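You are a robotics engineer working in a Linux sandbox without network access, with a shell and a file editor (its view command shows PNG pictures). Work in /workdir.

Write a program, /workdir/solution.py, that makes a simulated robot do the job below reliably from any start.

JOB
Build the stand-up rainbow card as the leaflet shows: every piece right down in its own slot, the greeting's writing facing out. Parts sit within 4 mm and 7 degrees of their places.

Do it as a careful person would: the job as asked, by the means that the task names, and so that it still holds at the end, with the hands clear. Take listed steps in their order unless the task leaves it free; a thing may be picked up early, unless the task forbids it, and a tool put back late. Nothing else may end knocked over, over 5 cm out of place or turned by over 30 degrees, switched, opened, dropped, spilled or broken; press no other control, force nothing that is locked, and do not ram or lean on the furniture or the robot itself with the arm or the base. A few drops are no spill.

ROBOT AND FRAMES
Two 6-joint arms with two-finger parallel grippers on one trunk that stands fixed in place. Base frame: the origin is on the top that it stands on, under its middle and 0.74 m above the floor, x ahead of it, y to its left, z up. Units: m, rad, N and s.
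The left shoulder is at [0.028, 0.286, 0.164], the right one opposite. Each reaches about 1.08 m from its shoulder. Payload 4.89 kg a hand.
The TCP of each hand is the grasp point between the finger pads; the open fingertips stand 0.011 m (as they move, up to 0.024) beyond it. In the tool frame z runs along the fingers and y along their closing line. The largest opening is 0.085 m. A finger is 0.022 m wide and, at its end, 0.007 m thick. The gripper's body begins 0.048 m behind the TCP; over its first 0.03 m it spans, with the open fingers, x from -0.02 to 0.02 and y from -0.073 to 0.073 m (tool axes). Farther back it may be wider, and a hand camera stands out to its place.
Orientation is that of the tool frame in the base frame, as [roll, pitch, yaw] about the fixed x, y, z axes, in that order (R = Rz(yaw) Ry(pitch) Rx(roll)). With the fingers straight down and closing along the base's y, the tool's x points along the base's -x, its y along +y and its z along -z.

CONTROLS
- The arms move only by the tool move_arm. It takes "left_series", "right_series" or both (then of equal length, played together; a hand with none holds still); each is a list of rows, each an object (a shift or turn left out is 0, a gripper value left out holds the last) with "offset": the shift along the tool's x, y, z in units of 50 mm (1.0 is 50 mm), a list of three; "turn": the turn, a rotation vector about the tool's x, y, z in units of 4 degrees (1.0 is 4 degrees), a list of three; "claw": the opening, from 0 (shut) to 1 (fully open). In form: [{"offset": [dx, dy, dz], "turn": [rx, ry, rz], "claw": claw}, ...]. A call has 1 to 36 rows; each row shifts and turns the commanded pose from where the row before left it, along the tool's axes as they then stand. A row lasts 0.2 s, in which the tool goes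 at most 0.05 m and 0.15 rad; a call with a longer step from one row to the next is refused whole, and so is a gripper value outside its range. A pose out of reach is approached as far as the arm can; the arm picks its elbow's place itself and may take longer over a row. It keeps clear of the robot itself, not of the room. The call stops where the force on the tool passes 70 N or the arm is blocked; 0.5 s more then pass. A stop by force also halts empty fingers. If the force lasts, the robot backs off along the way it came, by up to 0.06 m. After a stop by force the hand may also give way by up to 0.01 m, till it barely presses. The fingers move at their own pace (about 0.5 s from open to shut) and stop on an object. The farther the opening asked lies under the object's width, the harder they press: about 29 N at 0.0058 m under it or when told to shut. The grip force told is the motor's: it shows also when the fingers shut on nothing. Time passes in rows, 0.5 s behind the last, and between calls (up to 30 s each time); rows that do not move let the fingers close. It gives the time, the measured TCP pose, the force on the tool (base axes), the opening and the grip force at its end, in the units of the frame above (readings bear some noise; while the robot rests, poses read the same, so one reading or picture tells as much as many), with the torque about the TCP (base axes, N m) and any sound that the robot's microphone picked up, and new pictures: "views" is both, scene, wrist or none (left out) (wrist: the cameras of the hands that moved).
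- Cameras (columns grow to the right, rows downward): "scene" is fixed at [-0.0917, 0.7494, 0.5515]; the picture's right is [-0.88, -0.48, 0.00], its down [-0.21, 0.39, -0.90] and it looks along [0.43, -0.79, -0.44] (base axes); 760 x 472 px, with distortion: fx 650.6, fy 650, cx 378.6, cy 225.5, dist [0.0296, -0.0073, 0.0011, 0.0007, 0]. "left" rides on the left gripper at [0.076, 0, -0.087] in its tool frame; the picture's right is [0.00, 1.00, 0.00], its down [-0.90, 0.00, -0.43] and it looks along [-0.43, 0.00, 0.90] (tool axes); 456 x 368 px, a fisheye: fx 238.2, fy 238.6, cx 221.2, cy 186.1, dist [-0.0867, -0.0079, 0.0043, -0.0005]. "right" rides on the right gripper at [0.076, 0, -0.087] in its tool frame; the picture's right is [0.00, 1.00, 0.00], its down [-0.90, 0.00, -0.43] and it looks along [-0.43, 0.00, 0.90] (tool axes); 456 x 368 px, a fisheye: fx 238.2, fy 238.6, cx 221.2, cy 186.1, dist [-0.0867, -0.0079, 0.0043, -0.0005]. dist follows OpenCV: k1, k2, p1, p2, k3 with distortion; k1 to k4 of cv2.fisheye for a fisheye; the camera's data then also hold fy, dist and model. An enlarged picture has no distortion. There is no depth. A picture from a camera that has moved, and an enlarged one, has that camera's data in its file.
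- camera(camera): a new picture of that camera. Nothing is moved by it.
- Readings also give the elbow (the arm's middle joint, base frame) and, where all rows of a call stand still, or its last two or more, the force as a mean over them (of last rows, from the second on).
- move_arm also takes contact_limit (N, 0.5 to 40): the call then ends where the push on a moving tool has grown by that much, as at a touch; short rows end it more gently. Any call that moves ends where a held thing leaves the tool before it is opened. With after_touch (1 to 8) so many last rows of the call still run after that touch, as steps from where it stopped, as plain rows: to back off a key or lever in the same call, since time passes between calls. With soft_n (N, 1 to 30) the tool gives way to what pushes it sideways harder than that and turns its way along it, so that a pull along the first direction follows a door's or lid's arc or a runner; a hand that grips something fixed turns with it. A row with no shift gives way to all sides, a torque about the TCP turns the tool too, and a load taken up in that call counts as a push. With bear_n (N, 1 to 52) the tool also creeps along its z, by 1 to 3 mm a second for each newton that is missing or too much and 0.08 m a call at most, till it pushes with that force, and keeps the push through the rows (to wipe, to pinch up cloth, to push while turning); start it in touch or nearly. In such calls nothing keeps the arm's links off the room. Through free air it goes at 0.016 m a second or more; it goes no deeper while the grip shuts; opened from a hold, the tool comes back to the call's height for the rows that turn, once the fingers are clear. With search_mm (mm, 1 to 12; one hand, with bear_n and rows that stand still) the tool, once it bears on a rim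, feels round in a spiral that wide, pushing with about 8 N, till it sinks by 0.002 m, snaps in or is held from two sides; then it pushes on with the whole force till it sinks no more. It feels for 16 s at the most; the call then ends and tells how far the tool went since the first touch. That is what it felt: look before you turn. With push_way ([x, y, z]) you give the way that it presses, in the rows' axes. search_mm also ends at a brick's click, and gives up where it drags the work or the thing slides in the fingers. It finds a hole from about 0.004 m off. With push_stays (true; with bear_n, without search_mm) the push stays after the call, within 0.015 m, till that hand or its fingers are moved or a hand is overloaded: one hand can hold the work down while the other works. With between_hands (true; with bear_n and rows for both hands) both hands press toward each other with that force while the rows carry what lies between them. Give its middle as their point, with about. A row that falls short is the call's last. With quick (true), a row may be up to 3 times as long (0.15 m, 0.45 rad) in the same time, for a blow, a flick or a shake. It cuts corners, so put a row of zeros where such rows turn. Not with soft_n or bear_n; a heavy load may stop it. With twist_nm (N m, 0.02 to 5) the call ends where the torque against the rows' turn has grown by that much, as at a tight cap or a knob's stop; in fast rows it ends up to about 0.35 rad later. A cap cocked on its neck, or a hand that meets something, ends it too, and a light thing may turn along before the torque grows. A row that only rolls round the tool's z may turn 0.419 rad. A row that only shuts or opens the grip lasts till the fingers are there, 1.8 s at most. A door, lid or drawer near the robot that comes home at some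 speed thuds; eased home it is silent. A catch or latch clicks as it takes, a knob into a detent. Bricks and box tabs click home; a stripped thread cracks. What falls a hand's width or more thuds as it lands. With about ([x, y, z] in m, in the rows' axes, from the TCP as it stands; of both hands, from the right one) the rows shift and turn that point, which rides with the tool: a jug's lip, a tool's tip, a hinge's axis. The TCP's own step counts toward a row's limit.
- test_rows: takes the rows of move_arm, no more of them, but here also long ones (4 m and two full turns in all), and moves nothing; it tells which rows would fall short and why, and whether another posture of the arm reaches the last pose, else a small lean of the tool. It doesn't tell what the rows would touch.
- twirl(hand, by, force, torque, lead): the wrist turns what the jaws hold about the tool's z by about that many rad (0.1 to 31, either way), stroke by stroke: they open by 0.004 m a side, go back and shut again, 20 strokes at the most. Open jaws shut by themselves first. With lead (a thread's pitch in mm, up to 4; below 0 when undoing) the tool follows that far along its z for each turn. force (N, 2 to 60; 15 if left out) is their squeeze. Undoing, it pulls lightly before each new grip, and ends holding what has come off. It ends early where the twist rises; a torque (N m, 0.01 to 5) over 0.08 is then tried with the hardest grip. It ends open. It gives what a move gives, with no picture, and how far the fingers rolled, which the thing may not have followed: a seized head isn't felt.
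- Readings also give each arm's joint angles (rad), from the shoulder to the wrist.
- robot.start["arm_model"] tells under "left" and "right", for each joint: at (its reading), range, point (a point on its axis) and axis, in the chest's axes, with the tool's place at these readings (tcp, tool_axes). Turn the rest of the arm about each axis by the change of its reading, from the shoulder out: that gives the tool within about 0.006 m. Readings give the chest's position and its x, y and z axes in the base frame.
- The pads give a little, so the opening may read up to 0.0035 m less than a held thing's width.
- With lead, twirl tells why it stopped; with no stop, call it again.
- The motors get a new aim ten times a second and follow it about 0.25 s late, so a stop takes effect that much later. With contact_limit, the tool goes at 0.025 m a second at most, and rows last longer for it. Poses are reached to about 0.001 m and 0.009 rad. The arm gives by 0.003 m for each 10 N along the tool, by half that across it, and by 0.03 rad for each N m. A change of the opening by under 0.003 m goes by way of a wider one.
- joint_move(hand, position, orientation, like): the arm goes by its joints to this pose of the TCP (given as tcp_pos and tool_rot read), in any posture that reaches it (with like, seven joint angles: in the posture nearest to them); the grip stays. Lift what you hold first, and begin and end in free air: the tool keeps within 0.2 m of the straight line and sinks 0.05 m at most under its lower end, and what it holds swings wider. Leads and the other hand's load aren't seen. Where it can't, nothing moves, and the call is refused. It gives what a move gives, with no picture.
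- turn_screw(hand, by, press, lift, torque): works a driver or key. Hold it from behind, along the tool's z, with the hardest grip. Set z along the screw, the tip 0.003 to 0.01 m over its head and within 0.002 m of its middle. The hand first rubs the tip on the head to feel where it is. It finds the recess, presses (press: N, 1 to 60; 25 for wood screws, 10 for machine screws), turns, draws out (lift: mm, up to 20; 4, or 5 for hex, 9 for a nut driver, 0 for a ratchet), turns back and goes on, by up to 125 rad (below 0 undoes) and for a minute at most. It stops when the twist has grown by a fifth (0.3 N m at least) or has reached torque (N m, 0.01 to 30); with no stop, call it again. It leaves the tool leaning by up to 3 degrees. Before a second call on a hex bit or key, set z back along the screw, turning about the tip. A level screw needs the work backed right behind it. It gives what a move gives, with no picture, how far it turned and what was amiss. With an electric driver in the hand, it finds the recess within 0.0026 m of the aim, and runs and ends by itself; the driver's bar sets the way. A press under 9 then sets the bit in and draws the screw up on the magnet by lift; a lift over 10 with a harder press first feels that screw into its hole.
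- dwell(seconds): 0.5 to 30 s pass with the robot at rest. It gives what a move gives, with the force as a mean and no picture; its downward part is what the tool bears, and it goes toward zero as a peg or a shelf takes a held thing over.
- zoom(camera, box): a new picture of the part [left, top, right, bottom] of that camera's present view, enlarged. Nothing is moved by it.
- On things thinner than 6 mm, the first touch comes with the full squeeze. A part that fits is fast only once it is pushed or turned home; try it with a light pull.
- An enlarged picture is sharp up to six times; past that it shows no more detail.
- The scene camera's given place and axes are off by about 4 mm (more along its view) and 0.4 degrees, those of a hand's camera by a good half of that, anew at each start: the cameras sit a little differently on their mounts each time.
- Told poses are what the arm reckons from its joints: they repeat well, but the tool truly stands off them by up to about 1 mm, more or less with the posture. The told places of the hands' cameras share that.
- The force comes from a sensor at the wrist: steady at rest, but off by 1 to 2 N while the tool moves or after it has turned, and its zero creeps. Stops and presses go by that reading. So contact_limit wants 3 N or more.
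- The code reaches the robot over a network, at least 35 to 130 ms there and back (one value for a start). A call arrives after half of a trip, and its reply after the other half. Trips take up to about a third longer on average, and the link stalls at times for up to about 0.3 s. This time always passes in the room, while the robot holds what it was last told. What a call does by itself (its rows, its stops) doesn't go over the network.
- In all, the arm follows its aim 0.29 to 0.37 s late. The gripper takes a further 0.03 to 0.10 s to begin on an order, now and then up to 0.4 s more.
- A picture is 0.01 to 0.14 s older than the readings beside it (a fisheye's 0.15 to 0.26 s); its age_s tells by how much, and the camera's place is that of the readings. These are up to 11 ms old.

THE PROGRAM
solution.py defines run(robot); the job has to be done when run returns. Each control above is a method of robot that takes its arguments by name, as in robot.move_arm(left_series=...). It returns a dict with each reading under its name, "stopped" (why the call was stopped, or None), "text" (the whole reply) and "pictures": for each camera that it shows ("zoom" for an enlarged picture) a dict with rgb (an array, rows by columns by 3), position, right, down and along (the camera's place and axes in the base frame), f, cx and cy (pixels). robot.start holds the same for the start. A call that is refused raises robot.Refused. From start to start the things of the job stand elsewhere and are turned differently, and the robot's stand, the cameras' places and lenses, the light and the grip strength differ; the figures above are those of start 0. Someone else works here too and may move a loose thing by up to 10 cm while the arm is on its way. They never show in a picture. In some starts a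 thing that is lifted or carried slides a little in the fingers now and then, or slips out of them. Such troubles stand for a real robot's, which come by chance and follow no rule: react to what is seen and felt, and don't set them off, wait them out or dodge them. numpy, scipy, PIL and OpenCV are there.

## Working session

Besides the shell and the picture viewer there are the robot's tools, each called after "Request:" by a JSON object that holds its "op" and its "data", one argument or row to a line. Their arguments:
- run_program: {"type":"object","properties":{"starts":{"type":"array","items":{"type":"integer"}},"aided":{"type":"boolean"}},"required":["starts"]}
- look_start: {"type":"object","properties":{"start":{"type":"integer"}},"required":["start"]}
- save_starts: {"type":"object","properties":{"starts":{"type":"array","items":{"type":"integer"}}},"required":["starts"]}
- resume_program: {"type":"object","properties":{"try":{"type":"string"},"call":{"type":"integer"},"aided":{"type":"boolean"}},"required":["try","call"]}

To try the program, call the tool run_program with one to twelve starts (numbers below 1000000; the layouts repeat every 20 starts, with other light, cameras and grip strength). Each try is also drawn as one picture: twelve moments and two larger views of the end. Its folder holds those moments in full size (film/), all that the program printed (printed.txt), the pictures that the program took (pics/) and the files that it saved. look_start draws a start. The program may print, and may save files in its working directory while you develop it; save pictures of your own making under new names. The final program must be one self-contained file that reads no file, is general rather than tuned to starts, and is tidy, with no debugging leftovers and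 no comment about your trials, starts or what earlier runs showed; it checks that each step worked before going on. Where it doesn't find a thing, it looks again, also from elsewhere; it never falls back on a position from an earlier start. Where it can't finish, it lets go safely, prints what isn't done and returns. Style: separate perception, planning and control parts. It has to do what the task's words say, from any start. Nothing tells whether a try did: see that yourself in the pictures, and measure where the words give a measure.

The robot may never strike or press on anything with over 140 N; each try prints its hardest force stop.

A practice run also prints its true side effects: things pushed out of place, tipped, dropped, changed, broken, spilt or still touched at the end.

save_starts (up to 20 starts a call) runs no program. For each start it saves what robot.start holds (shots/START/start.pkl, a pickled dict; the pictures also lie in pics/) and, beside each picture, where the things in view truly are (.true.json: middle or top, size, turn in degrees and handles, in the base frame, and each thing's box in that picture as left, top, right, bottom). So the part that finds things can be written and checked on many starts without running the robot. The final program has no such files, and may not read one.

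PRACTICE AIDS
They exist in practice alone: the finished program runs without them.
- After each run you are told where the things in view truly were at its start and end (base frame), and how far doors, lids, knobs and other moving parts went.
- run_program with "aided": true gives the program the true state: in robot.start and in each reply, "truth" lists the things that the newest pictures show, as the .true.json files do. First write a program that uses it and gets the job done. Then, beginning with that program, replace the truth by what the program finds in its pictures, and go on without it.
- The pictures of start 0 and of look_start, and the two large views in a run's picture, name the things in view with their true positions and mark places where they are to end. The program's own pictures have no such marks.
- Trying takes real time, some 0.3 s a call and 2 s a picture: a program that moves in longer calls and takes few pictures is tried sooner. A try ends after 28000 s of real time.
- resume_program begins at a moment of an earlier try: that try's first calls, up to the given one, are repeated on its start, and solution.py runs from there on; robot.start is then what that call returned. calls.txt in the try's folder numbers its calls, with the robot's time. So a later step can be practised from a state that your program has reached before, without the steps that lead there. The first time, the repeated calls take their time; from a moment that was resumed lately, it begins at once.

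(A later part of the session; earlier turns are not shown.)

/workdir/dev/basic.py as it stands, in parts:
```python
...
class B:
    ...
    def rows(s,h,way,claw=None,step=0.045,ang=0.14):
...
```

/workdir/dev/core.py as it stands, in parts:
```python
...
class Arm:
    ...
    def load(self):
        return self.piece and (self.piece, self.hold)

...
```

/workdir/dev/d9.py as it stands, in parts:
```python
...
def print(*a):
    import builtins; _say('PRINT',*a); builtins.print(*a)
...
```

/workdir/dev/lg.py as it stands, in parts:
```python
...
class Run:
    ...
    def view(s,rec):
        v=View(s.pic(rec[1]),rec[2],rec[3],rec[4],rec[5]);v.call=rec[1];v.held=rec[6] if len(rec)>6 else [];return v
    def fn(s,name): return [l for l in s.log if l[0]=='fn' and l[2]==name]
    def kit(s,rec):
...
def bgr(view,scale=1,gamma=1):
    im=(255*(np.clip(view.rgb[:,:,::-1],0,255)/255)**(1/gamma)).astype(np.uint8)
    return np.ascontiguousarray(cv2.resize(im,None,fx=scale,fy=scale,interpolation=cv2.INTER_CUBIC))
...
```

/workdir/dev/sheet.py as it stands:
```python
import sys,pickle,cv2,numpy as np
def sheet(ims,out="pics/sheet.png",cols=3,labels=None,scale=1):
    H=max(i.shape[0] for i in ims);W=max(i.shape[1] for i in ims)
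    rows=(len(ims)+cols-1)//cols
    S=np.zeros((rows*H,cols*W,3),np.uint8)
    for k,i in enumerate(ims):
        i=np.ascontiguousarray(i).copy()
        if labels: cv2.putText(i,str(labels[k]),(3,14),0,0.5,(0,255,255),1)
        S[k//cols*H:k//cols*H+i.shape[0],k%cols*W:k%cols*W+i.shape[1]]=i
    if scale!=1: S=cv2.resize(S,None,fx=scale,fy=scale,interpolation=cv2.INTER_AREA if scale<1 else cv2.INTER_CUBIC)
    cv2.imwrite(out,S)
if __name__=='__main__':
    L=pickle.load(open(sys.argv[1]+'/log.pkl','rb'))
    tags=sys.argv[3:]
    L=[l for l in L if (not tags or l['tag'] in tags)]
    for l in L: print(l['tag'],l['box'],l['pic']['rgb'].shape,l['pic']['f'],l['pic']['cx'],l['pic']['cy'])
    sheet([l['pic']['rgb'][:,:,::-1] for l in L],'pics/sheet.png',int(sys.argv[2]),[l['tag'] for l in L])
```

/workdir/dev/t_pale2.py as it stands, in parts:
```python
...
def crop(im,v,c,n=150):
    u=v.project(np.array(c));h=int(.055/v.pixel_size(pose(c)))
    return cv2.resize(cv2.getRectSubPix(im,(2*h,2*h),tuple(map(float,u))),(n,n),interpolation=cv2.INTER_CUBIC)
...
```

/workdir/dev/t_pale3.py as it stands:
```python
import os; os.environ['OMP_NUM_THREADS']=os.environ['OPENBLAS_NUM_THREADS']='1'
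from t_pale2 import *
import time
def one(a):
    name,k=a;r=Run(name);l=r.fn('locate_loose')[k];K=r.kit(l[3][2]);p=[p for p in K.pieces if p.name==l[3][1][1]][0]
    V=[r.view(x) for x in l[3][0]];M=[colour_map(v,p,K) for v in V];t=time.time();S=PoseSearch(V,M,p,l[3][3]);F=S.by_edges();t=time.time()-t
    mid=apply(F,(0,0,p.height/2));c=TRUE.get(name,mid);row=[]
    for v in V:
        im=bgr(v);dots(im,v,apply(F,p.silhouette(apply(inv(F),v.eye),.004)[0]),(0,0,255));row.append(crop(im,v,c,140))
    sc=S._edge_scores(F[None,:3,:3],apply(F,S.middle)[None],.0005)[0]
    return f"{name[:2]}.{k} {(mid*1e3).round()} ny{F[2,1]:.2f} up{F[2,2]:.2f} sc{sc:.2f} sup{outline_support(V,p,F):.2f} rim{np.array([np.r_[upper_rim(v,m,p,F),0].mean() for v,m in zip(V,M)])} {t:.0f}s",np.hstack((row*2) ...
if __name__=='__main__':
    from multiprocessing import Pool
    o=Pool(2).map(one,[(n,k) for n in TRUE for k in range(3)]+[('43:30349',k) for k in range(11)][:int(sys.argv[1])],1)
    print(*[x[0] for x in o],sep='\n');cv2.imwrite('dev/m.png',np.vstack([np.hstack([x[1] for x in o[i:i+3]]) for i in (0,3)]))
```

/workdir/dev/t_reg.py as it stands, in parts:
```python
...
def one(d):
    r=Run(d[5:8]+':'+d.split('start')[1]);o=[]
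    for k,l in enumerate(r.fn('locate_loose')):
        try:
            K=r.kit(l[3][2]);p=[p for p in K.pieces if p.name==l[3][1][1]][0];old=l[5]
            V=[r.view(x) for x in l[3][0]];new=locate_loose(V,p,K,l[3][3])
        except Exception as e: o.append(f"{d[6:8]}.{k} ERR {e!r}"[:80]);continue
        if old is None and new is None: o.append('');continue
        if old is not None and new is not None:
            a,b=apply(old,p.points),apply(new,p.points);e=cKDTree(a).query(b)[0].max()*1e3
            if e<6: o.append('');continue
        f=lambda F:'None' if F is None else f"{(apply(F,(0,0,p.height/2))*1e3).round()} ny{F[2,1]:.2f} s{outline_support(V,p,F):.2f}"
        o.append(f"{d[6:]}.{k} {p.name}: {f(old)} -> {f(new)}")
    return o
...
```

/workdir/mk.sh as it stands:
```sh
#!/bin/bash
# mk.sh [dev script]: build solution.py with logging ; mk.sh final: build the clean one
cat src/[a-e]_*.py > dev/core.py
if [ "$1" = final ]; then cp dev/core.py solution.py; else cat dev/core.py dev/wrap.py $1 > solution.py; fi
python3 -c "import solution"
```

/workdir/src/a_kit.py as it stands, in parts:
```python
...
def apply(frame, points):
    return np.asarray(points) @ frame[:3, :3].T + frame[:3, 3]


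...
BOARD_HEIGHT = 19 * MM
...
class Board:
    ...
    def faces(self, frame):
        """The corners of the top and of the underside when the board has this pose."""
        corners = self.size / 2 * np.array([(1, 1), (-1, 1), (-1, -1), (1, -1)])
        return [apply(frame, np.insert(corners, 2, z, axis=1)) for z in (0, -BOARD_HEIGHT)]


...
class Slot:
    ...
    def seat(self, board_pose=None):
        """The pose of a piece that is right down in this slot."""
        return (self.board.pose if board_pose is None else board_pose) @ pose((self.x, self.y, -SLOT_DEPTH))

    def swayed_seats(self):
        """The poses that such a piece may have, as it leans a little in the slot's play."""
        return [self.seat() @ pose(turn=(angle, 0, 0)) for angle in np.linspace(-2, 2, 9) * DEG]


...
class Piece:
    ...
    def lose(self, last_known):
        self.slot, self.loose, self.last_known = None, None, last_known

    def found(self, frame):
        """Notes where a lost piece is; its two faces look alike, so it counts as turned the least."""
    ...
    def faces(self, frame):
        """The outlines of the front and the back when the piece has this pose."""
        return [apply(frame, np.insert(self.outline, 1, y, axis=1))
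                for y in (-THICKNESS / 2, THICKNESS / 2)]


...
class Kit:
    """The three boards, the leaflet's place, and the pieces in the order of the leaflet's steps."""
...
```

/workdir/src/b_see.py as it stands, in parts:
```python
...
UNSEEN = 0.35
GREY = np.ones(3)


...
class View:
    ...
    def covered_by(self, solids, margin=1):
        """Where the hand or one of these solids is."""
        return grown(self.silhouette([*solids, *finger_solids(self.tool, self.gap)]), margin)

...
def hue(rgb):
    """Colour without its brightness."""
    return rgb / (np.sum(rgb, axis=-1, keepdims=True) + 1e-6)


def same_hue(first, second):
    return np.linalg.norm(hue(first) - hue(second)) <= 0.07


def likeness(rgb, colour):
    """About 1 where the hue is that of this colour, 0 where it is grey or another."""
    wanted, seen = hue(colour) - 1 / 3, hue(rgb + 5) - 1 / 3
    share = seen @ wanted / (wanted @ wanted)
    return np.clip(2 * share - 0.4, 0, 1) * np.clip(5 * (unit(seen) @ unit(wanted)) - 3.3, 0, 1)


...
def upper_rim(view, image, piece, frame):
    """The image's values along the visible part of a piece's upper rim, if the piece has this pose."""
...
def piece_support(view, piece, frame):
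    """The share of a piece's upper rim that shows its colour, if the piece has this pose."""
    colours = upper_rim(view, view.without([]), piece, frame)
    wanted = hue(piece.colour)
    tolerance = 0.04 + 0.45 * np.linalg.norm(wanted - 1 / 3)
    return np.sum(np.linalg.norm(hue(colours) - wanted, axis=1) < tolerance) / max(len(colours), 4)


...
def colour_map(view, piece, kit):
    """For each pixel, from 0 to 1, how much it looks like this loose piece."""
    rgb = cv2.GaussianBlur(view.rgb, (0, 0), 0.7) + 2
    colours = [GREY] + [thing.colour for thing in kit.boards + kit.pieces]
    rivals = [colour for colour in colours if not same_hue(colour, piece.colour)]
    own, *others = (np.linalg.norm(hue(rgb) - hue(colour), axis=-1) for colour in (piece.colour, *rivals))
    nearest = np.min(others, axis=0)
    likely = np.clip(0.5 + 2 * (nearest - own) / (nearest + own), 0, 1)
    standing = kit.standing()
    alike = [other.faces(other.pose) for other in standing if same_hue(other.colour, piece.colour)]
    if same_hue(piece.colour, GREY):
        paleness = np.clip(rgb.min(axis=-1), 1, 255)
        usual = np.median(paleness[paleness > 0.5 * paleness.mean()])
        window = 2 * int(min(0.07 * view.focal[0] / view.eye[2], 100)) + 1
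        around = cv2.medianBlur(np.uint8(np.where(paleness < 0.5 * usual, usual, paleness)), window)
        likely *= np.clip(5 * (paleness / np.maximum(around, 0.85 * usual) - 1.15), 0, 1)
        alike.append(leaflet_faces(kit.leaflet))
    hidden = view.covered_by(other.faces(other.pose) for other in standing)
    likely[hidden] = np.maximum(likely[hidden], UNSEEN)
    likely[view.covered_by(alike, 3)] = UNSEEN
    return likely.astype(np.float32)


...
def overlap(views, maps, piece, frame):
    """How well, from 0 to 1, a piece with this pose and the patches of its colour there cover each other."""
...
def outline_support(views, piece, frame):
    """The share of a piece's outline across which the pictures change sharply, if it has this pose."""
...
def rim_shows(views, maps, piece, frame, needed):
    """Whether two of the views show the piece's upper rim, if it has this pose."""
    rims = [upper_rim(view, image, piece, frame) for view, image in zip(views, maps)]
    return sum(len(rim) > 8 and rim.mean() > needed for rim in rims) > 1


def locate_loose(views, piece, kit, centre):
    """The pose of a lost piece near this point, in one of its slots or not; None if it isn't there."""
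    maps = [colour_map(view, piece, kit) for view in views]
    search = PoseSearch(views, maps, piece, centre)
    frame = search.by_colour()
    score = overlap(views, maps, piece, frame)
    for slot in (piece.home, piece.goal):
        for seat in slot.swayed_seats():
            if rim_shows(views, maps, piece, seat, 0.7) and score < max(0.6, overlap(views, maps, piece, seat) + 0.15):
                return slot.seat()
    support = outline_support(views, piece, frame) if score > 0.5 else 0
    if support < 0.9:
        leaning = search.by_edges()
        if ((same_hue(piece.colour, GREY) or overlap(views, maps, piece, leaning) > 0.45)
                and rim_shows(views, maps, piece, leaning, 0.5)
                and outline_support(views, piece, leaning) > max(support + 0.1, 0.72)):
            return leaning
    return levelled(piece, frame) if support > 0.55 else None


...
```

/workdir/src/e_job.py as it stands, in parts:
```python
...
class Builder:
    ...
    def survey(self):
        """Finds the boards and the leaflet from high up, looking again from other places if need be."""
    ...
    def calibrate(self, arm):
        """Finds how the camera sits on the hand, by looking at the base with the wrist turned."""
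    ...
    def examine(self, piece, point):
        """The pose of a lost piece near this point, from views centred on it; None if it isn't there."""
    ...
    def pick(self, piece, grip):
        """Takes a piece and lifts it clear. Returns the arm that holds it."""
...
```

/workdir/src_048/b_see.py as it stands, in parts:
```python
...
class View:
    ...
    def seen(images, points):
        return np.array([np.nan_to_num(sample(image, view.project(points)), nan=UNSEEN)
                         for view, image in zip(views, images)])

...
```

```bash
cd /workdir && t=runs/059_start706/trace.txt; n=$(grep -n "> pick  green" $t | head -1 | cut -d: -f1); tail -n +$n $t | grep -v "fit_board\|overlap" | head -34 | cut -c1-170; echo; grep -B9 "does not get over" runs/059_start735/trace.txt | head -11 | cut -c1-260; cat > dev/t_v.py <<'E'
from lg import *
r=Run('59:706');rows=[]
for l in r.fn('locate_loose')[:9]:
    K=r.kit(l[3][2]);p=[p for p in K.pieces if p.name==l[3][1][1]][0];F=p.home.seat()
    if np.linalg.norm(l[3][3]-F[:3,3])>.12: print('far',l[3][3]);continue
    V=[r.view(x) for x in l[3][0]];M=[colour_map(v,p,K) for v in V];row=[]
    print(len(V),l[3][3],overlap(V,M,p,F),outline_support(V,p,F),[(len(u:=upper_rim(v,m,p,F)),round(float(u.mean()),2),round(float(piece_support(v,p,F)),2)) for v,m in zip(V,M)],l[3][0][0][3])
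    for v,m in zip(V,M):
        from t_pale2 import crop
        c=apply(F,(0,0,.04));row+=[crop(bgr(v),v,c,200),crop(cv2.cvtColor((m*255).astype(np.uint8),cv2.COLOR_GRAY2BGR),v,c,200)]
    rows.append(np.hstack(row))
cv2.imwrite('dev/m.png',np.vstack(rows[:2]))
E
python3 dev/t_v.py
```

```text
[165 264.3] > pick  green arch Grip(left x0 side-1.0 lean-0 w3 z90 s0.0)
[167 268.4]    move l 15  [311.6 359.5 228.9] F [-1.96, 1.01, -1.24] gap 0.012 0.0 
[169 271.1]    move l 9  [312.1 360.4 123.1] F [-0.95, 0.64, -0.86] gap 0.012 0.1 
[171 273.6]    move l 8 4 [312.1 360.5  94.1] F [-0.6, 0.12, 0.0] gap 0.012 0.1 
[172 275.1]    move l 3  [312.2 360.4  94.2] F [-0.11, 0.03, 0.11] gap 0.0032 26.2 
[173 277.1]    move l 7 8 [312.1 360.3 119.3] F [-0.9, -0.3, -0.2] gap 0.0 25.1 
[173 277.1] ! pick Trouble('it slipped out of the fingers')
[173 277.1] > find_fallen  green arch
[175 277.9]    move r 9  [ 437.2 -350.3  418.6] F [0.0, -1.0, 3.0] gap 0.012 0.1 stopped in row 1 (left hand): the held thing left the tool; the commanded pose is now the
[177 282.7]    move l 20  [398.  218.6 421.1] F [2.25, -0.68, 1.2] gap 0.012 0.1 
[182 282.7]   colour_patches green arch ->  cpu 0.2
[182 282.7]   colour_patches green arch ->  cpu 0.1
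[184 288.9]    move l 23  [362.8 460.9 251.3] F [5.77, -1.71, 2.7] gap 0.012 0.0 
[188 293.8]    move l 20  [373.5 264.3 248.7] F [3.03, -0.57, 1.52] gap 0.012 0.0 
[191 298.8]    move l 21  [227.7 358.  248. ] F [-0.14, 0.18, -0.24] gap 0.012 0.2 
[192 298.8]   locate_loose green arch -> None cpu 6.7
[194 308.4]    move r 11  [ 477.9 -149.6  419.5] F [0.16, -0.78, 2.8] gap 0.012 0.0 
[196 313.0]    move l 19  [478.5 148.9 419.4] F [2.33, -0.66, 1.61] gap 0.012 0.1 
[201 313.0]   colour_patches green arch ->  cpu 0.2
[201 313.0]   colour_patches green arch ->  cpu 0.1
[203 317.0]    move l 12  [418.6 398.6 419.7] F [2.45, -0.65, 1.35] gap 0.012 0.0 
[205 320.2]    move r 12  [ 420.6 -399.9  418. ] F [0.08, -1.42, 2.41] gap 0.012 0.1 
[210 320.2]   colour_patches green arch ->  cpu 0.1
[210 320.2]   colour_patches green arch ->  cpu 0.1
[210 320.2] ! find_fallen Trouble('it has fallen and is not seen')
[210 320.2] > find_fallen  green arch
[212 323.8]    move l 10  [399.1 219.1 419.5] F [2.59, -1.0, 1.21] gap 0.012 0.1 
[214 326.5]    move r 10  [ 399.8 -220.4  420.6] F [0.07, -0.8, 2.8] gap 0.012 0.1 
[219 326.5]   colour_patches green arch ->  cpu 0.1
[219 326.5]   colour_patches green arch ->  cpu 0.1
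[221 332.8]    move l 23  [364.1 461.4 249.5] F [5.52, -1.77, 2.79] gap 0.012 0.2 
[225 337.7]    move l 20  [374.1 264.  248.6] F [3.18, -0.84, 1.68] gap 0.012 0.0 
[228 342.8]    move l 21  [228.2 358.2 248.5] F [-0.07, -0.18, -0.24] gap 0.012 0.2 
[229 342.8]   locate_loose green arch -> None cpu 6.9

[248 416.3]    move l 7 10 [222.3 261.5  61.7] F [-1.11, -0.82, 3.75] gap 0.0027 16.4 
[248 416.3]   insert -> -0.0008 cpu 0.0
[248 416.3] > let_go  left card base -0.0008
[249 417.5]    move l 3  [222.3 261.6  60.7] F [-0.82, 0.01, 1.16] gap 0.0071 0.6 
[250 420.5]    move l 12  [222.4 262.4 151.5] F [-0.53, -0.74, -0.29] gap 0.0068 0.2 
[251 420.5]   fit_board card base -> ([  146.52   214.34    18.92     0.48     0.62 -2355.45], 0.9842) cpu 0.1
[251 420.5]   fit_board card base -> ([  146.53   214.3     18.87     0.36     0.72 -2355.29], 0.9943) cpu 0.0
[251 420.5] > press_down  left orange arch
[252 422.1]    move l 8  [187.1 229.4 153.4] F [-0.1, -0.2, 0.2] gap 0.0 17.0  left hand out of reach, approached as far as the arm can: row 4 (row 4: the arm would meet the robot's body; short by 0.017 m and 0.0 rad)
[252 422.1] ! press_down Trouble('the hand does not get over it')
[252 422.1] ! let_go Trouble('the hand does not get over it')
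3 [0.31 0.36 0.02] 0.37788588 0.9357249626307922 [(58, 0.0, 0.95), (53, 0.0, 1.0), (58, 0.48, 1.0)] [0.93 1.03 1.04]
3 [0.31 0.36 0.02] 0.38104004 0.8684603886397608 [(58, 0.0, 0.95), (53, 0.0, 0.94), (58, 0.93, 1.0)] [0.93 1.03 1.04]
3 [0.31 0.36 0.02] 0.37487468 0.9267563527653214 [(58, 0.0, 1.0), (53, 0.0, 1.0), (58, 0.84, 1.0)] [0.93 1.03 1.04]
3 [0.31 0.36 0.02] 0.37431514 0.8968609865470852 [(58, 0.0, 0.98), (53, 0.0, 1.0), (58, 0.77, 1.0)] [0.93 1.03 1.04]
3 [0.31 0.36 0.02] 0.36970785 0.9357249626307922 [(58, 0.0, 0.97), (53, 0.0, 1.0), (58, 0.45, 1.0)] [0.93 1.03 1.04]
3 [0.31 0.36 0.02] 0.37677145 0.9372197309417041 [(58, 0.01, 1.0), (53, 0.0, 1.0), (58, 0.56, 1.0)] [0.93 1.03 1.04]
```

View /workdir/dev/m.png

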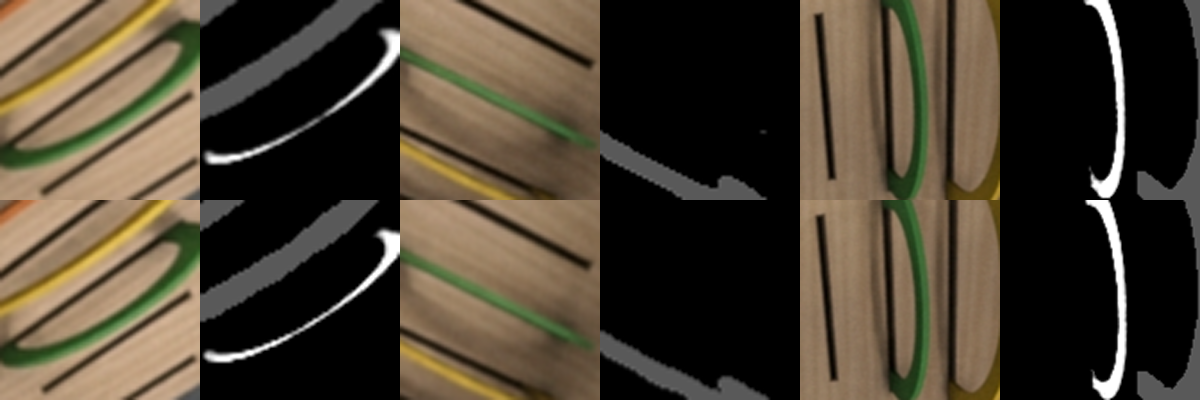

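```bash
cd /workdir; cp dev/core.py dev/core_059.py; python3 - <<'E'
p='src/b_see.py';s=open(p).read()
old=s[s.index("    rgb = cv2.GaussianBlur(view.rgb, (0, 0), 0.7) + 2\n"):s.index("    likely = np.clip(0.5 + 2 * (nearest")]
new='''    rgb = cv2.GaussianBlur(view.rgb, (0, 0), 0.7) + 2
    colours = [GREY] + [thing.colour for thing in kit.racks + kit.pieces]
    rivals = [colour for colour in colours if not same_hue(colour, piece.colour)]
    own, base, *others = (np.linalg.norm(hue(rgb) - hue(colour), axis=-1)
                          for colour in (piece.colour, kit.base.colour, *rivals))
    base[~view.covered_by([kit.base.faces(kit.base.pose)], 6)] = np.inf
    nearest = np.min([base, *others], axis=0)
'''
s=s.replace(old,new);open(p,'w').write(s)
E
./mk.sh; cat > dev/t_slot.py <<'E'
import os; os.environ['OMP_NUM_THREADS']=os.environ['OPENBLAS_NUM_THREADS']='1'
from lg import *
def one(d):
    r=Run(d[5:8]+':'+d.split('start')[1]);o=[];seen=[]
    for k,l in enumerate(r.fn('locate_loose')):
        if any(np.linalg.norm(l[3][3]-c)<.03 for c in seen) or len(l[3][0])<3: continue
        seen.append(l[3][3]);K=r.kit(l[3][2]);V=[r.view(x) for x in l[3][0]]
        for p in K.pieces:
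            was=p.slot
            if was is None: continue
            p.slot=None;M=None
            for slot in (p.home,p.goal):
                if np.linalg.norm(slot.seat()[:2,3]-l[3][3][:2])>.07: continue
                M=M or [colour_map(v,p,K) for v in V];f=[]
                for seat in slot.swayed_seats():
                    rim=sorted(u.mean() if len(u:=upper_rim(v,m,p,seat))>8 else 0 for v,m in zip(V,M))[-2]
                    f.append((rim,sorted(piece_support(v,p,seat) for v in V)[-2],outline_support(V,p,seat)))
                o.append((d[6:],k,p.name,'home' if slot is p.home else 'goal',slot is was,np.array(f)))
            p.slot=was
    return o
if __name__=='__main__':
    from multiprocessing import Pool
    D=[d for d in sorted(glob.glob('runs/02[3-9]_*')+glob.glob('runs/0[3-9]*')) if os.path.exists(d+'/log.pkl')]
    o=sum(Pool(2).map(one,D,1),[]);pickle.dump(o,open('dev/slot.pkl','wb'))
    print(sum(x[4] for x in o),'true',sum(not x[4] for x in o),'empty')
    for x in o:
        f=x[5];b=f[np.argmax(f[:,1]+f[:,2])]
        if x[4] and f[:,0].max()<.75 or not x[4] and (f[:,0].max()>.6 or b[1]>.5 and b[2]>.55): print(*x[:5],round(f[:,0].max(),2),b[1:])
E
time python3 dev/t_slot.py; grep -n -A6 "def swayed_seats" src/a_kit.py
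```

```text
88 true 75 empty
23_start23 1 greeting banner goal True 0.69 [1.   0.85]
23_start23 1 right cloud goal True 0.53 [0.74 0.82]
23_start23 1 purple arch goal True 0.65 [0.71 0.81]
23_start55 0 red arch home True 0.47 [1.   0.97]
24_start39 0 green arch goal False 0.0 [0.52 0.66]
28_start4323 2 sun home True 0.68 [0.95 0.76]
29_start13 0 red arch home True 0.46 [1.   0.95]
29_start13 3 greeting banner home True 0.0 [0.09 0.17]
29_start13 3 left cloud home True 0.0 [0. 0.]
29_start2 0 red arch home True 0.63 [1.   0.97]
29_start3 0 red arch home True 0.38 [1.   0.96]
29_start9 0 red arch home True 0.38 [1.   0.96]
31_start203 3 red arch goal True 0.59 [1.  0.7]
31_start203 3 sun goal True 0.59 [0.95 0.63]
31_start209 0 orange arch goal True 0.54 [1.  0.8]
31_start209 0 red arch goal True 0.35 [1.   0.72]
31_start209 0 teal balloon goal True 0.66 [0.94 0.59]
31_start209 1 green arch goal True 0.57 [1.   0.79]
31_start209 1 yellow arch goal True 0.69 [1.   0.76]
31_start209 1 orange arch goal True 0.49 [1.   0.71]
31_start209 1 red arch goal True 0.35 [1.   0.66]
31_start217 2 red arch goal True 0.64 [1.   0.69]
31_start2321 0 red arch goal True 0.35 [0.51 0.66]
31_start2321 0 teal balloon goal True 0.6 [0.5  0.45]
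31_start39 0 orange arch goal True 0.71 [1.   0.84]
33_start19338 0 red arch home True 0.65 [1.   0.96]
33_start3322 0 left cloud goal True 0.74 [1.   0.77]
33_start3322 0 blue arch goal True 0.75 [0.87 0.86]
33_start3322 0 green arch goal True 0.59 [0.88 0.76]
33_start3322 0 red arch goal True 0.47 [0.86 0.9 ]
112:    def swayed_seats(self):
113-        """The poses that such a piece may have, as it leans a little in the slot's play."""
114-        return [self.seat() @ pose(turn=(angle, 0, 0)) for angle in np.linspace(-2, 2, 9) * DEG]
115-
116-
117-@dataclass
118-class Neck:
real	0m51.724s
user	1m36.977s
sys	0m2.529s
```

```bash
cd /workdir && python3 - <<'E'
p='src/b_see.py';s=open(p).read()
s=s.replace('''    own, base, *others = (np.linalg.norm(hue(rgb) - hue(colour), axis=-1)
                          for colour in (piece.colour, kit.base.colour, *rivals))
''','''    own, base, *others = (hue_distance(rgb, colour) for colour in (piece.colour, kit.base.colour, *rivals))
''')
s=s.replace('''def likeness(rgb, colour):''','''def hue_distance(rgb, colour):
    """How far the hue is from that of this colour, which sheen may make a little paler."""
    wanted, seen = hue(colour) - 1 / 3, hue(rgb) - 1 / 3
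    share = np.clip(seen @ wanted / (wanted @ wanted + 1e-9), 1 - SHEEN, 1)
    return np.linalg.norm(seen - share[..., None] * wanted, axis=-1)


def likeness(rgb, colour):''')
s=s.replace("GREY = np.ones(3)\n","SHEEN = 0.2\nGREY = np.ones(3)\n")
s=s.replace('''def locate_loose(views, piece, kit, centre):''','''def stands_at(views, maps, piece, seat):
    """Whether the views show the piece with this pose, by its colour or by a like colour and its outline."""
    return (rim_shows(views, maps, piece, seat, 0.7)
            or (sum(piece_support(view, piece, seat) > 0.7 for view in views) > 1
                and outline_support(views, piece, seat) > 0.55))


def locate_loose(views, piece, kit, centre):''')
s=s.replace("if rim_shows(views, maps, piece, seat, 0.7) and score <","if stands_at(views, maps, piece, seat) and score <")
open(p,'w').write(s)
E
./mk.sh; cat > dev/t_sheen.py <<'E'
import os; os.environ['OMP_NUM_THREADS']=os.environ['OPENBLAS_NUM_THREADS']='1'
from lg import *
S=(0,.15,.25,.35)
def one(d):
    r=Run(d[5:8]+':'+d.split('start')[1]);o=[]
    L=r.fn('fit_board');pick={}
    for l in L:
        if l[1]>35 and l[5][1]>.8 and l[3][1][1]!='card base': pick.setdefault(l[3][1][1],l)
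    for l in pick.values():
        v=r.view(l[3][0]);K=r.kit(l[3][3]);b=[b for b in K.boards if b.name==l[3][1][1]][0];b.pose=l[5][0]
        for i,p in enumerate(K.pieces):
            if p.slot is p.home and p.home.board is b:
                F=p.pose;p.slot=None;far=~v.covered_by([p.faces(F)],10);row=[]
                for core.SHEEN in S:
                    m=colour_map(v,p,K);u=upper_rim(v,m,p,F);row.append((u.mean() if len(u)>8 else np.nan,(m[far]>.55).mean()*1e3))
                p.slot=p.home;o.append((i,row))
    return o
if __name__=='__main__':
    from multiprocessing import Pool
    D=[d for d in sorted(glob.glob('runs/02[34]_*')+glob.glob('runs/031*')+glob.glob('runs/059*')) if os.path.exists(d+'/log.pkl')]
    o=sum(Pool(2).map(one,D,1),[])
    for i,p in enumerate(Kit().pieces):
        a=np.array([x[1] for x in o if x[0]==i]);print(f'{p.name:16}',len(a),'rim',np.nanmean(a[...,0],0),'p15',np.nanpercentile(a[...,0],15,0),'false‰',a[...,1].mean(0).round(1))
E
time python3 dev/t_sheen.py 2>&1 | grep -v Warn
```

```text
greeting banner  30 rim [0.85 0.85 0.84 0.83] p15 [0.79 0.75 0.71 0.59] false‰ [2.8 2.7 2.6 2.6]
left cloud       30 rim [0.79 0.78 0.77 0.76] p15 [0.81 0.71 0.56 0.4 ] false‰ [2.6 2.5 2.4 2.3]
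right cloud      30 rim [0.79 0.78 0.77 0.76] p15 [0.75 0.72 0.68 0.63] false‰ [2.6 2.5 2.4 2.3]
purple arch      30 rim [0.89 0.95 0.97 0.98] p15 [0.63 0.85 0.92 0.94] false‰ [0.1 0.2 0.2 0.2]
blue arch        30 rim [0.8  0.89 0.93 0.96] p15 [0.28 0.56 0.72 0.85] false‰ [0. 0. 0. 0.]
green arch       30 rim [0.97 0.99 0.99 0.99] p15 [0.89 0.96 0.97 0.98] false‰ [0. 0. 0. 0.]
yellow arch      30 rim [0.97 1.   1.   1.  ] p15 [0.92 1.   1.   1.  ] false‰ [0.7 1.  1.1 0.9]
orange arch      30 rim [0.92 0.98 0.99 1.  ] p15 [0.75 0.96 0.99 1.  ] false‰ [1.  1.8 2.7 4. ]
red arch         30 rim [0.62 0.84 0.9  0.94] p15 [0.39 0.56 0.72 0.85] false‰ [0.3 0.3 0.4 0.5]
sun              30 rim [0.14 0.17 0.19 0.22] p15 [0.13 0.15 0.17 0.19] false‰ [1.  1.2 1.5 1.8]
purple balloon   30 rim [0.18 0.18 0.18 0.18] p15 [0.03 0.03 0.03 0.03] false‰ [1.6 1.7 1.7 1.8]
teal balloon     30 rim [0.11 0.11 0.11 0.11] p15 [0.07 0.07 0.07 0.07] false‰ [0.4 0.5 0.6 0.6]
pink balloon     30 rim [0.74 0.81 0.83 0.84] p15 [0.68 0.83 0.88 0.9 ] false‰ [0.7 0.7 0.7 0.8]
sky panel        30 rim [0.23 0.3  0.35 0.4 ] p15 [0.   0.   0.01 0.02] false‰ [3.  2.9 3.6 4.8]
real	2m41.827s
user	4m59.305s
sys	0m18.261s
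```

```bash
cd /workdir && python3 - <<'E'
p='src/b_see.py';s=open(p).read()
old=s[s.index("def hue_distance(rgb, colour):"):s.index("def likeness(rgb, colour):")]
s=s.replace(old,'''def hue_distance(rgb, colour, sheen=0):
    """How far the hue is from that of this colour, which up to that much grey sheen may make paler."""
    wanted, seen = hue(colour) - 1 / 3, hue(rgb) - 1 / 3
    share = np.clip(seen @ wanted / (wanted @ wanted + 1e-9), colour.mean() / (colour.mean() + sheen), 1)
    return np.linalg.norm(seen - share[..., None] * wanted, axis=-1)


''').replace("SHEEN = 0.2\n","")
old=s[s.index("    colours = [GREY] + [thing.colour"):s.index("    likely = np.clip(0.5 + 2 * (nearest")]
s=s.replace(old,'''    pale = same_hue(piece.colour, GREY)
    rivals = [other for other in kit.pieces if not same_hue(other.colour, piece.colour)]
    own, *others = (hue_distance(rgb, each.colour, sheen=0 if pale else 35) for each in (piece, *rivals))
    base, wood, grey = (hue_distance(rgb, colour) for colour in (kit.base.colour, kit.racks[0].colour, GREY))
    base[~view.covered_by([kit.base.faces(kit.base.pose)], 6)] = np.inf
    nearest = np.min([base, wood, *others] + [grey] * (not pale), axis=0)
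''').replace("    if same_hue(piece.colour, GREY):\n        paleness","    if pale:\n        paleness")
open(p,'w').write(s)
E
cat > dev/d10.py <<'E'

# practice: is each piece recognised in its rack slot?
def _dev(robot):
    s=Builder(robot);k=s.kit
    s.survey()
    for a in s.arms.values(): s.calibrate(a)
    out=[]
    for i in (0,1,2,9,10,11,12,13,8,6,3):
        p=k.pieces[i];p.lose(p.home.seat());F=s.examine(p,np.r_[p.last_known[:2,3],BOARD_HEIGHT])
        if F is not None: p.found(F)
        if p.slot is not p.home: out.append((p.name,F is not None))
        p.slot=p.home
    print('missed',out)
    raise SystemExit(1)
E
./mk.sh dev/d10.py; sed -i "s/^from t_pale2/from t_pale2/" dev/t_pale3.py; python3 dev/t_pale3.py 0; python3 dev/t_v.py | head -2
```

```text
49.0 [430. -60.  27.] ny0.01 up0.47 sc1.16 sup0.87 rim[0.69 0.51 0.9 ] 4s
49.1 [430. -60.  27.] ny0.00 up0.48 sc1.18 sup0.79 rim[0.69 0.71 0.83] 4s
49.2 [430. -60.  27.] ny0.01 up0.49 sc1.19 sup0.84 rim[0.86 0.6  0.73] 4s
50.0 [284.  59.  22.] ny-0.45 up-0.71 sc1.06 sup0.85 rim[0.72 0.76 0.57] 3s
50.1 [283.  59.  22.] ny-0.45 up-0.71 sc1.06 sup0.85 rim[0.72 0.75 0.56] 3s
50.2 [284.  59.  22.] ny-0.45 up-0.71 sc1.07 sup0.88 rim[0.67 0.75 0.48] 4s
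3 [0.31 0.36 0.02] 0.68426573 0.9357249626307922 [(58, 0.68, 0.95), (53, 0.95, 1.0), (58, 1.0, 1.0)] [0.93 1.03 1.04]
3 [0.31 0.36 0.02] 0.65793467 0.8684603886397608 [(58, 0.67, 0.95), (53, 0.68, 0.94), (58, 1.0, 1.0)] [0.93 1.03 1.04]
```

Request:
{"op": "resume_program", "data": {
  "try": "059_start706",
  "call": 0
}}

```text
refused: call: 1 to 399 in that try
```

Request:
{"op": "resume_program", "data": {
  "try": "059_start706",
  "call": 3
}}

```text
start 706: the program ran to its end; ended at 6 s after 0 calls; force stops 0; side effects: none; picture: runs/060_start706/film.png
truly, at the start (base frame, m): slotted card base middle [0.303, 0.061, 0.01], turned -34.0 degrees; greeting banner middle [0.256, -0.185, 0.024], turned -93.0 degrees; paper cloud middle [0.31, -0.141, 0.03], turned -93.0 degrees; paper cloud middle [0.305, -0.235, 0.03], turned -93.0 degrees; purple rainbow arch middle [0.245, 0.367, 0.034], turned -96.0 degrees; blue rainbow arch middle [0.279, 0.364, 0.04], turned -96.0 degrees; green rainbow arch middle [0.313, 0.36, 0.046], turned -96.0 degrees; yellow rainbow arch middle [0.347, 0.357, 0.052], turned -96.0 degrees; orange rainbow arch middle [0.38, 0.353, 0.058], turned -96.0 degrees; red rainbow arch middle [0.414, 0.35, 0.064], turned -96.0 degrees; pink paper balloon middle [0.366, -0.148, 0.071], turned -93.0 degrees; teal paper balloon middle [0.361, -0.232, 0.083], turned -93.0 degrees; purple paper balloon middle [0.421, -0.232, 0.086], turned -93.0 degrees; paper sun middle [0.425, -0.153, 0.083], turned -93.0 degrees; sky panel middle [0.447, 0.347, 0.09], turned -96.0 degrees; rainbow card leaflet middle [0.601, 0.049, 0.133], turned -93.0 degrees
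truly, at the end (base frame, m): slotted card base middle [0.303, 0.061, 0.01], turned -34.0 degrees; greeting banner middle [0.256, -0.185, 0.024], turned -93.0 degrees; paper cloud middle [0.31, -0.141, 0.03], turned -93.0 degrees; paper cloud middle [0.305, -0.235, 0.03], turned -93.0 degrees; purple rainbow arch middle [0.245, 0.367, 0.034], turned -96.0 degrees; blue rainbow arch middle [0.279, 0.364, 0.04], turned -96.0 degrees; green rainbow arch middle [0.313, 0.36, 0.046], turned -96.0 degrees; yellow rainbow arch middle [0.347, 0.357, 0.052], turned -96.0 degrees; orange rainbow arch middle [0.38, 0.353, 0.058], turned -96.0 degrees; red rainbow arch middle [0.414, 0.35, 0.064], turned -96.0 degrees; pink paper balloon middle [0.366, -0.148, 0.071], turned -93.0 degrees; teal paper balloon middle [0.361, -0.232, 0.083], turned -93.0 degrees; purple paper balloon middle [0.421, -0.232, 0.086], turned -93.0 degrees; paper sun middle [0.425, -0.153, 0.083], turned -93.0 degrees; sky panel middle [0.447, 0.347, 0.09], turned -96.0 degrees; narrow drying rack middle [0.34, -0.189, 0.01], turned -93.0 degrees
e "solution.py", line 1411, in __init__
    self.lens = robot.start["pictures"][hand]
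                ~~~~~~~~~~~~~~~~~~~~~~~^^^^^^
KeyError: 'right'
```

```bash
cd /workdir && sed -i "s/^    s=Builder(robot);k=s.kit$/    robot.start=dict(robot.start,pictures={h:robot.camera(camera=h)['pictures'][h] for h in HANDS})\n&/" dev/d10.py && ./mk.sh dev/d10.py && sed -i 's/^        f=lambda F/        if d[5:8]=="031" and new is not None and new[2,2]>.999: o.append("");continue\n&/; s/Pool(2)/Pool(1)/' dev/t_reg.py && (nohup python3 dev/t_reg.py > dev/reg.txt 2>&1 &) ; echo started
```

```text
started
```

Request:
{"op": "resume_program", "data": {
  "try": "059_start706",
  "call": 3
}}

```text
start 706: the program crashed; ended at 280 s after 153 calls; force stops 0; side effects: none; picture: runs/061_start706/film.png
truly, at the start (base frame, m): slotted card base middle [0.303, 0.061, 0.01], turned -34.0 degrees; greeting banner middle [0.256, -0.185, 0.024], turned -93.0 degrees; paper cloud middle [0.31, -0.141, 0.03], turned -93.0 degrees; paper cloud middle [0.305, -0.235, 0.03], turned -93.0 degrees; purple rainbow arch middle [0.245, 0.367, 0.034], turned -96.0 degrees; blue rainbow arch middle [0.279, 0.364, 0.04], turned -96.0 degrees; green rainbow arch middle [0.313, 0.36, 0.046], turned -96.0 degrees; yellow rainbow arch middle [0.347, 0.357, 0.052], turned -96.0 degrees; orange rainbow arch middle [0.38, 0.353, 0.058], turned -96.0 degrees; red rainbow arch middle [0.414, 0.35, 0.064], turned -96.0 degrees; pink paper balloon middle [0.366, -0.148, 0.071], turned -93.0 degrees; teal paper balloon middle [0.361, -0.232, 0.083], turned -93.0 degrees; purple paper balloon middle [0.421, -0.232, 0.086], turned -93.0 degrees; paper sun middle [0.425, -0.153, 0.083], turned -93.0 degrees; sky panel middle [0.447, 0.347, 0.09], turned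 -96.0 degrees; rainbow card leaflet middle [0.601, 0.049, 0.133], turned -93.0 degrees
truly, at the end (base frame, m): slotted card base middle [0.303, 0.061, 0.01], turned -34.0 degrees; greeting banner middle [0.256, -0.185, 0.024], turned -93.0 degrees; paper cloud middle [0.31, -0.141, 0.03], turned -93.0 degrees; paper cloud middle [0.305, -0.235, 0.03], turned -93.0 degrees; purple rainbow arch middle [0.245, 0.367, 0.034], turned -96.0 degrees; blue rainbow arch middle [0.279, 0.364, 0.04], turned -96.0 degrees; green rainbow arch middle [0.313, 0.36, 0.046], turned -96.0 degrees; yellow rainbow arch middle [0.347, 0.357, 0.052], turned -96.0 degrees; orange rainbow arch middle [0.38, 0.353, 0.058], turned -96.0 degrees; red rainbow arch middle [0.414, 0.35, 0.064], turned -96.0 degrees; pink paper balloon middle [0.366, -0.148, 0.071], turned -93.0 degrees; teal paper balloon middle [0.361, -0.232, 0.083], turned -93.0 degrees; purple paper balloon middle [0.421, -0.232, 0.086], turned -93.0 degrees; paper sun middle [0.425, -0.153, 0.083], turned -93.0 degrees; sky panel middle [0.447, 0.347, 0.09], turned -96.0 degrees; wide drying rack middle [0.347, 0.357, 0.01], turned -96.0 degrees
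missed []
```

Request:
{"op": "resume_program", "data": {
  "try": "059_start48367",
  "call": 3
}}

```text
start 48367: the program crashed; ended at 296 s after 155 calls; force stops 0; side effects: none; picture: runs/062_start48367/film.png
truly, at the start (base frame, m): slotted card base middle [0.28, -0.114, 0.01], turned -23.0 degrees; greeting banner middle [0.262, -0.357, 0.024], turned -82.0 degrees; paper cloud middle [0.307, -0.303, 0.03], turned -82.0 degrees; paper cloud middle [0.32, -0.396, 0.03], turned -82.0 degrees; purple rainbow arch middle [0.24, 0.147, 0.034], turned -83.0 degrees; blue rainbow arch middle [0.273, 0.151, 0.04], turned -83.0 degrees; green rainbow arch middle [0.307, 0.155, 0.046], turned -83.0 degrees; yellow rainbow arch middle [0.341, 0.16, 0.052], turned -83.0 degrees; orange rainbow arch middle [0.375, 0.164, 0.058], turned -83.0 degrees; red rainbow arch middle [0.408, 0.169, 0.064], turned -83.0 degrees; pink paper balloon middle [0.364, -0.3, 0.071], turned -82.0 degrees; teal paper balloon middle [0.375, -0.383, 0.083], turned -82.0 degrees; purple paper balloon middle [0.434, -0.372, 0.086], turned -82.0 degrees; paper sun middle [0.422, -0.293, 0.083], turned -82.0 degrees; sky panel middle [0.441, 0.173, 0.09], turned -83.0 degrees; rainbow card leaflet middle [0.607, -0.089, 0.133], turned -90.0 degrees
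truly, at the end (base frame, m): slotted card base middle [0.28, -0.114, 0.01], turned -23.0 degrees; greeting banner middle [0.262, -0.357, 0.024], turned -82.0 degrees; paper cloud middle [0.307, -0.303, 0.03], turned -82.0 degrees; paper cloud middle [0.32, -0.396, 0.03], turned -82.0 degrees; purple rainbow arch middle [0.24, 0.147, 0.034], turned -83.0 degrees; blue rainbow arch middle [0.273, 0.151, 0.04], turned -83.0 degrees; green rainbow arch middle [0.307, 0.155, 0.046], turned -83.0 degrees; yellow rainbow arch middle [0.341, 0.16, 0.052], turned -83.0 degrees; orange rainbow arch middle [0.375, 0.164, 0.058], turned -83.0 degrees; red rainbow arch middle [0.408, 0.169, 0.064], turned -83.0 degrees; pink paper balloon middle [0.364, -0.3, 0.071], turned -82.0 degrees; teal paper balloon middle [0.375, -0.383, 0.083], turned -82.0 degrees; purple paper balloon middle [0.434, -0.372, 0.086], turned -82.0 degrees; paper sun middle [0.422, -0.293, 0.083], turned -82.0 degrees; sky panel middle [0.441, 0.173, 0.09], turned -83.0 degrees; narrow drying rack middle [0.346, -0.345, 0.01], turned -82.0 degrees
missed []
```

```bash
cd /workdir && while pgrep -f t_reg.py >/dev/null && [ ! -s dev/reg.txt ]; do sleep 5; done; grep -v "^4[39]_\|^50_" dev/reg.txt | cut -c1-130
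```

```text
176 cases
23_start55.1 sky panel: [490. 475.  91.] ny0.57 s0.67 -> [486. 463.  95.] ny0.54 s0.76
29_start3.0 sky panel: [460. 304.  82.] ny0.71 s0.71 -> [465. 304.  78.] ny0.78 s0.62
33_start3322.1 purple balloon: None -> [198.  74.  85.] ny0.20 s0.90
59_start706.0 green arch: None -> [313. 361.  46.] ny0.00 s0.94
59_start706.1 green arch: None -> [312. 361.  46.] ny-0.00 s0.87
59_start706.2 green arch: None -> [312. 361.  46.] ny-0.00 s0.93
59_start706.3 green arch: None -> [312. 361.  45.] ny-0.00 s0.90
59_start706.4 green arch: None -> [312. 360.  46.] ny-0.00 s0.94
59_start706.5 green arch: None -> [313. 361.  46.] ny-0.00 s0.94
```

```bash
cd /workdir && sed -i 's/            if was is None: continue/            if was is None and (l[5] is not None and l[5][2,2]>.99 or d[5:8] in("031","059")): continue/; s/>.07: continue/>(.07 if slot is was else .13): continue/; s/^    for x in o:$/    for x in []:/' dev/t_slot.py && python3 dev/t_slot.py && python3 - <<'E'
import pickle,numpy as np
o=pickle.load(open('dev/slot.pkl','rb'))
def m(x): f=x[5];return round(float(np.max(f[:,2]*(f[:,1]>.7))),2)
print(sorted([(m(x),*x[:4]) for x in o if not x[4]])[::-1][:8])
print(sorted([(round(float(x[5][:,0].max()),2),*x[:4]) for x in o if not x[4]])[::-1][:4])
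print([(m(x),round(float(x[5][:,0].max()),2),*x[:4]) for x in o if x[4] and x[5][:,0].max()<.75])
E
```

```text
129 true 245 empty
[(0.72, '51_start40359', 0, 'green arch', 'goal'), (0.41, '51_start40359', 0, 'sky panel', 'goal'), (0.41, '45_start30349', 0, 'greeting banner', 'home'), (0.41, '37_start30349', 0, 'greeting banner', 'home'), (0.39, '47_start30349', 0, 'greeting banner', 'home'), (0.39, '31_start203', 0, 'greeting banner', 'home'), (0.38, '23_start23', 0, 'greeting banner', 'home'), (0.37, '40_start30349', 0, 'greeting banner', 'home')]
[(0.65, '29_start3', 0, 'sky panel', 'home'), (0.6, '29_start2', 0, 'sky panel', 'home'), (0.48, '33_start3322', 0, 'purple balloon', 'goal'), (0.48, '29_start13', 0, 'sky panel', 'home')]
[(0.85, 0.69, '23_start23', 1, 'greeting banner', 'goal'), (0.82, 0.53, '23_start23', 1, 'right cloud', 'goal'), (0.81, 0.69, '23_start23', 1, 'purple arch', 'goal'), (0.0, 0.0, '29_start13', 3, 'greeting banner', 'home'), (0.0, 0.0, '29_start13', 3, 'left cloud', 'home'), (0.66, 0.65, '31_start209', 1, 'red arch', 'goal'), (0.0, 0.46, '31_start2321', 0, 'red arch', 'goal'), (0.0, 0.68, '31_start2321', 0, 'teal balloon', 'goal'), (0.77, 0.74, '33_start3322', 0, 'left cloud', 'goal'), (0.93, 0.69, '62_start48367', 2, 'greeting banner', 'home'), (0.8, 0.71, '62_start48367', 3, 'pink balloon', 'home'), (0.89, 0.69, '62_start48367', 4, 'teal balloon', 'home'), (0.82, 0.45, '62_start48367', 5, 'right cloud', 'home'), (0.83, 0.33, '62_start48367', 6, 'left cloud', 'home'), (0.0, 0.16, '62_start48367', 7, 'red arch', 'home')]
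```

```bash
cd /workdir && python3 - <<'E'
p='src/b_see.py';s=open(p).read()
old=s[s.index("def stands_at("):s.index("def locate_loose(")]
s=s.replace(old,'''def stands_at(views, maps, piece, seat):
    """Whether the views show the piece with this pose; where its outline is sharp, a like colour will do."""
    outlined = (sum(piece_support(view, piece, seat) > 0.7 for view in views) > 1
                and outline_support(views, piece, seat) > 0.55)
    return rim_shows(views, maps, piece, seat, 0.25 if outlined else 0.7)


''');open(p,'w').write(s)
import pickle,numpy as np
o=pickle.load(open('dev/slot.pkl','rb'))
def ok(x): f=x[5];return bool(np.any(f[:,0]>np.where((f[:,1]>.7)&(f[:,2]>.55),.25,.7)))
print([(x[:5],x[5][:,0].max().round(2)) for x in o if ok(x)!=x[4]])
print(sorted(float(x[5][:,0].max().round(2)) for x in o if x[2]=='green arch' and not x[4])[-4:])
E
./mk.sh final && awk 'length>120' solution.py; grep -n "open(\|pickle\|truth\|imwrite\|_say\|TODO" solution.py; wc -l solution.py; diff dev/final_053.py solution.py | grep '^>' | cut -c1-125
```

```text
[(('29_start13', 3, 'greeting banner', 'home', True), np.float64(0.0)), (('29_start13', 3, 'left cloud', 'home', True), np.float64(0.0)), (('31_start2321', 0, 'red arch', 'goal', True), np.float64(0.46)), (('31_start2321', 0, 'teal balloon', 'goal', True), np.float64(0.68)), (('62_start48367', 7, 'red arch', 'home', True), np.float64(0.16))]
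[0.01, 0.07, 0.09, 0.27]
2075 solution.py
> import copy
>     `white` is the colour that this camera gives to grey. `glare` is 1 where light washes the colours out.
>         self.glare = np.clip((np.sort(picture["rgb"])[..., 1:2] - np.float32(205)) / 35, 0, 1)
>     def recoloured(self, colour):
>         """This view with its washed-out parts given that colour."""
>         view = copy.copy(self)
>         coloured = self.rgb.min(axis=-1, keepdims=True) * np.float32(colour / colour.min())
>         view.rgb, view.glare = self.rgb + self.glare * (coloured - self.rgb), 0
>         return view
> 
>     def tinted(self, board):
>         """A one-channel picture in which this board stands out."""
>         return self.recoloured(board.colour).rgb @ board.tint
> 
> def hue_distance(rgb, colour, sheen=0):
>     """How far the hue is from that of this colour, which up to that much grey sheen may make paler."""
>     wanted, seen = hue(colour) - 1 / 3, hue(rgb) - 1 / 3
>     share = np.clip(seen @ wanted / (wanted @ wanted + 1e-9), colour.mean() / (colour.mean() + sheen), 1)
>     return np.linalg.norm(seen - share[..., None] * wanted, axis=-1)
> 
> 
>     frame, visible, agree = fit_edges(view, edges, guess, spans, view.tinted(board), masked, prior, 0.85)
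>                              view.tinted(board), behind_pieces(view, board, guess, pieces))
>     pale = same_hue(piece.colour, GREY)
>     rivals = [other for other in kit.pieces if not same_hue(other.colour, piece.colour)]
>     own, *others = (hue_distance(rgb, each.colour, sheen=0 if pale else 35) for each in (piece, *rivals))
>     base, wood, grey = (hue_distance(rgb, colour) for colour in (kit.base.colour, kit.racks[0].colour, GREY))
>     base[~view.covered_by([kit.base.faces(kit.base.pose)], 6)] = np.inf
>     nearest = np.min([base, wood, *others] + [grey] * (not pale), axis=0)
>     if pale:
> def stands_at(views, maps, piece, seat):
>     """Whether the views show the piece with this pose; where its outline is sharp, a like colour will do."""
>     outlined = (sum(piece_support(view, piece, seat) > 0.7 for view in views) > 1
>                 and outline_support(views, piece, seat) > 0.55)
>     return rim_shows(views, maps, piece, seat, 0.25 if outlined else 0.7)
> 
> 
>             if stands_at(views, maps, piece, seat) and score < max(0.6, overlap(views, maps, piece, seat) + 0.15):
>         """Searches for a board, by its colour and then in any glare, and checks each likely place enlarged."""
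>         for colour in (GREY, board.colour):
>             for guesses in search_board(wide_view.recoloured(colour), board, centre, reach, known):
>                 view = arm.look_at([board.faces(guess) for guess in guesses], margin=0.12)
>                 closer = next(search_board(view.recoloured(colour), board, guesses[0][:2, 3], 0.05, known), [])
>                 frame = locate_board(view, board, self.kit.pieces, closer or guesses, slack)
>                 if frame is not None:
>                     board.pose = frame
>                     return True
```

```bash
cd /workdir && cp solution.py dev/final_063.py && cp -r src src_063
```

```text
(no output)
```

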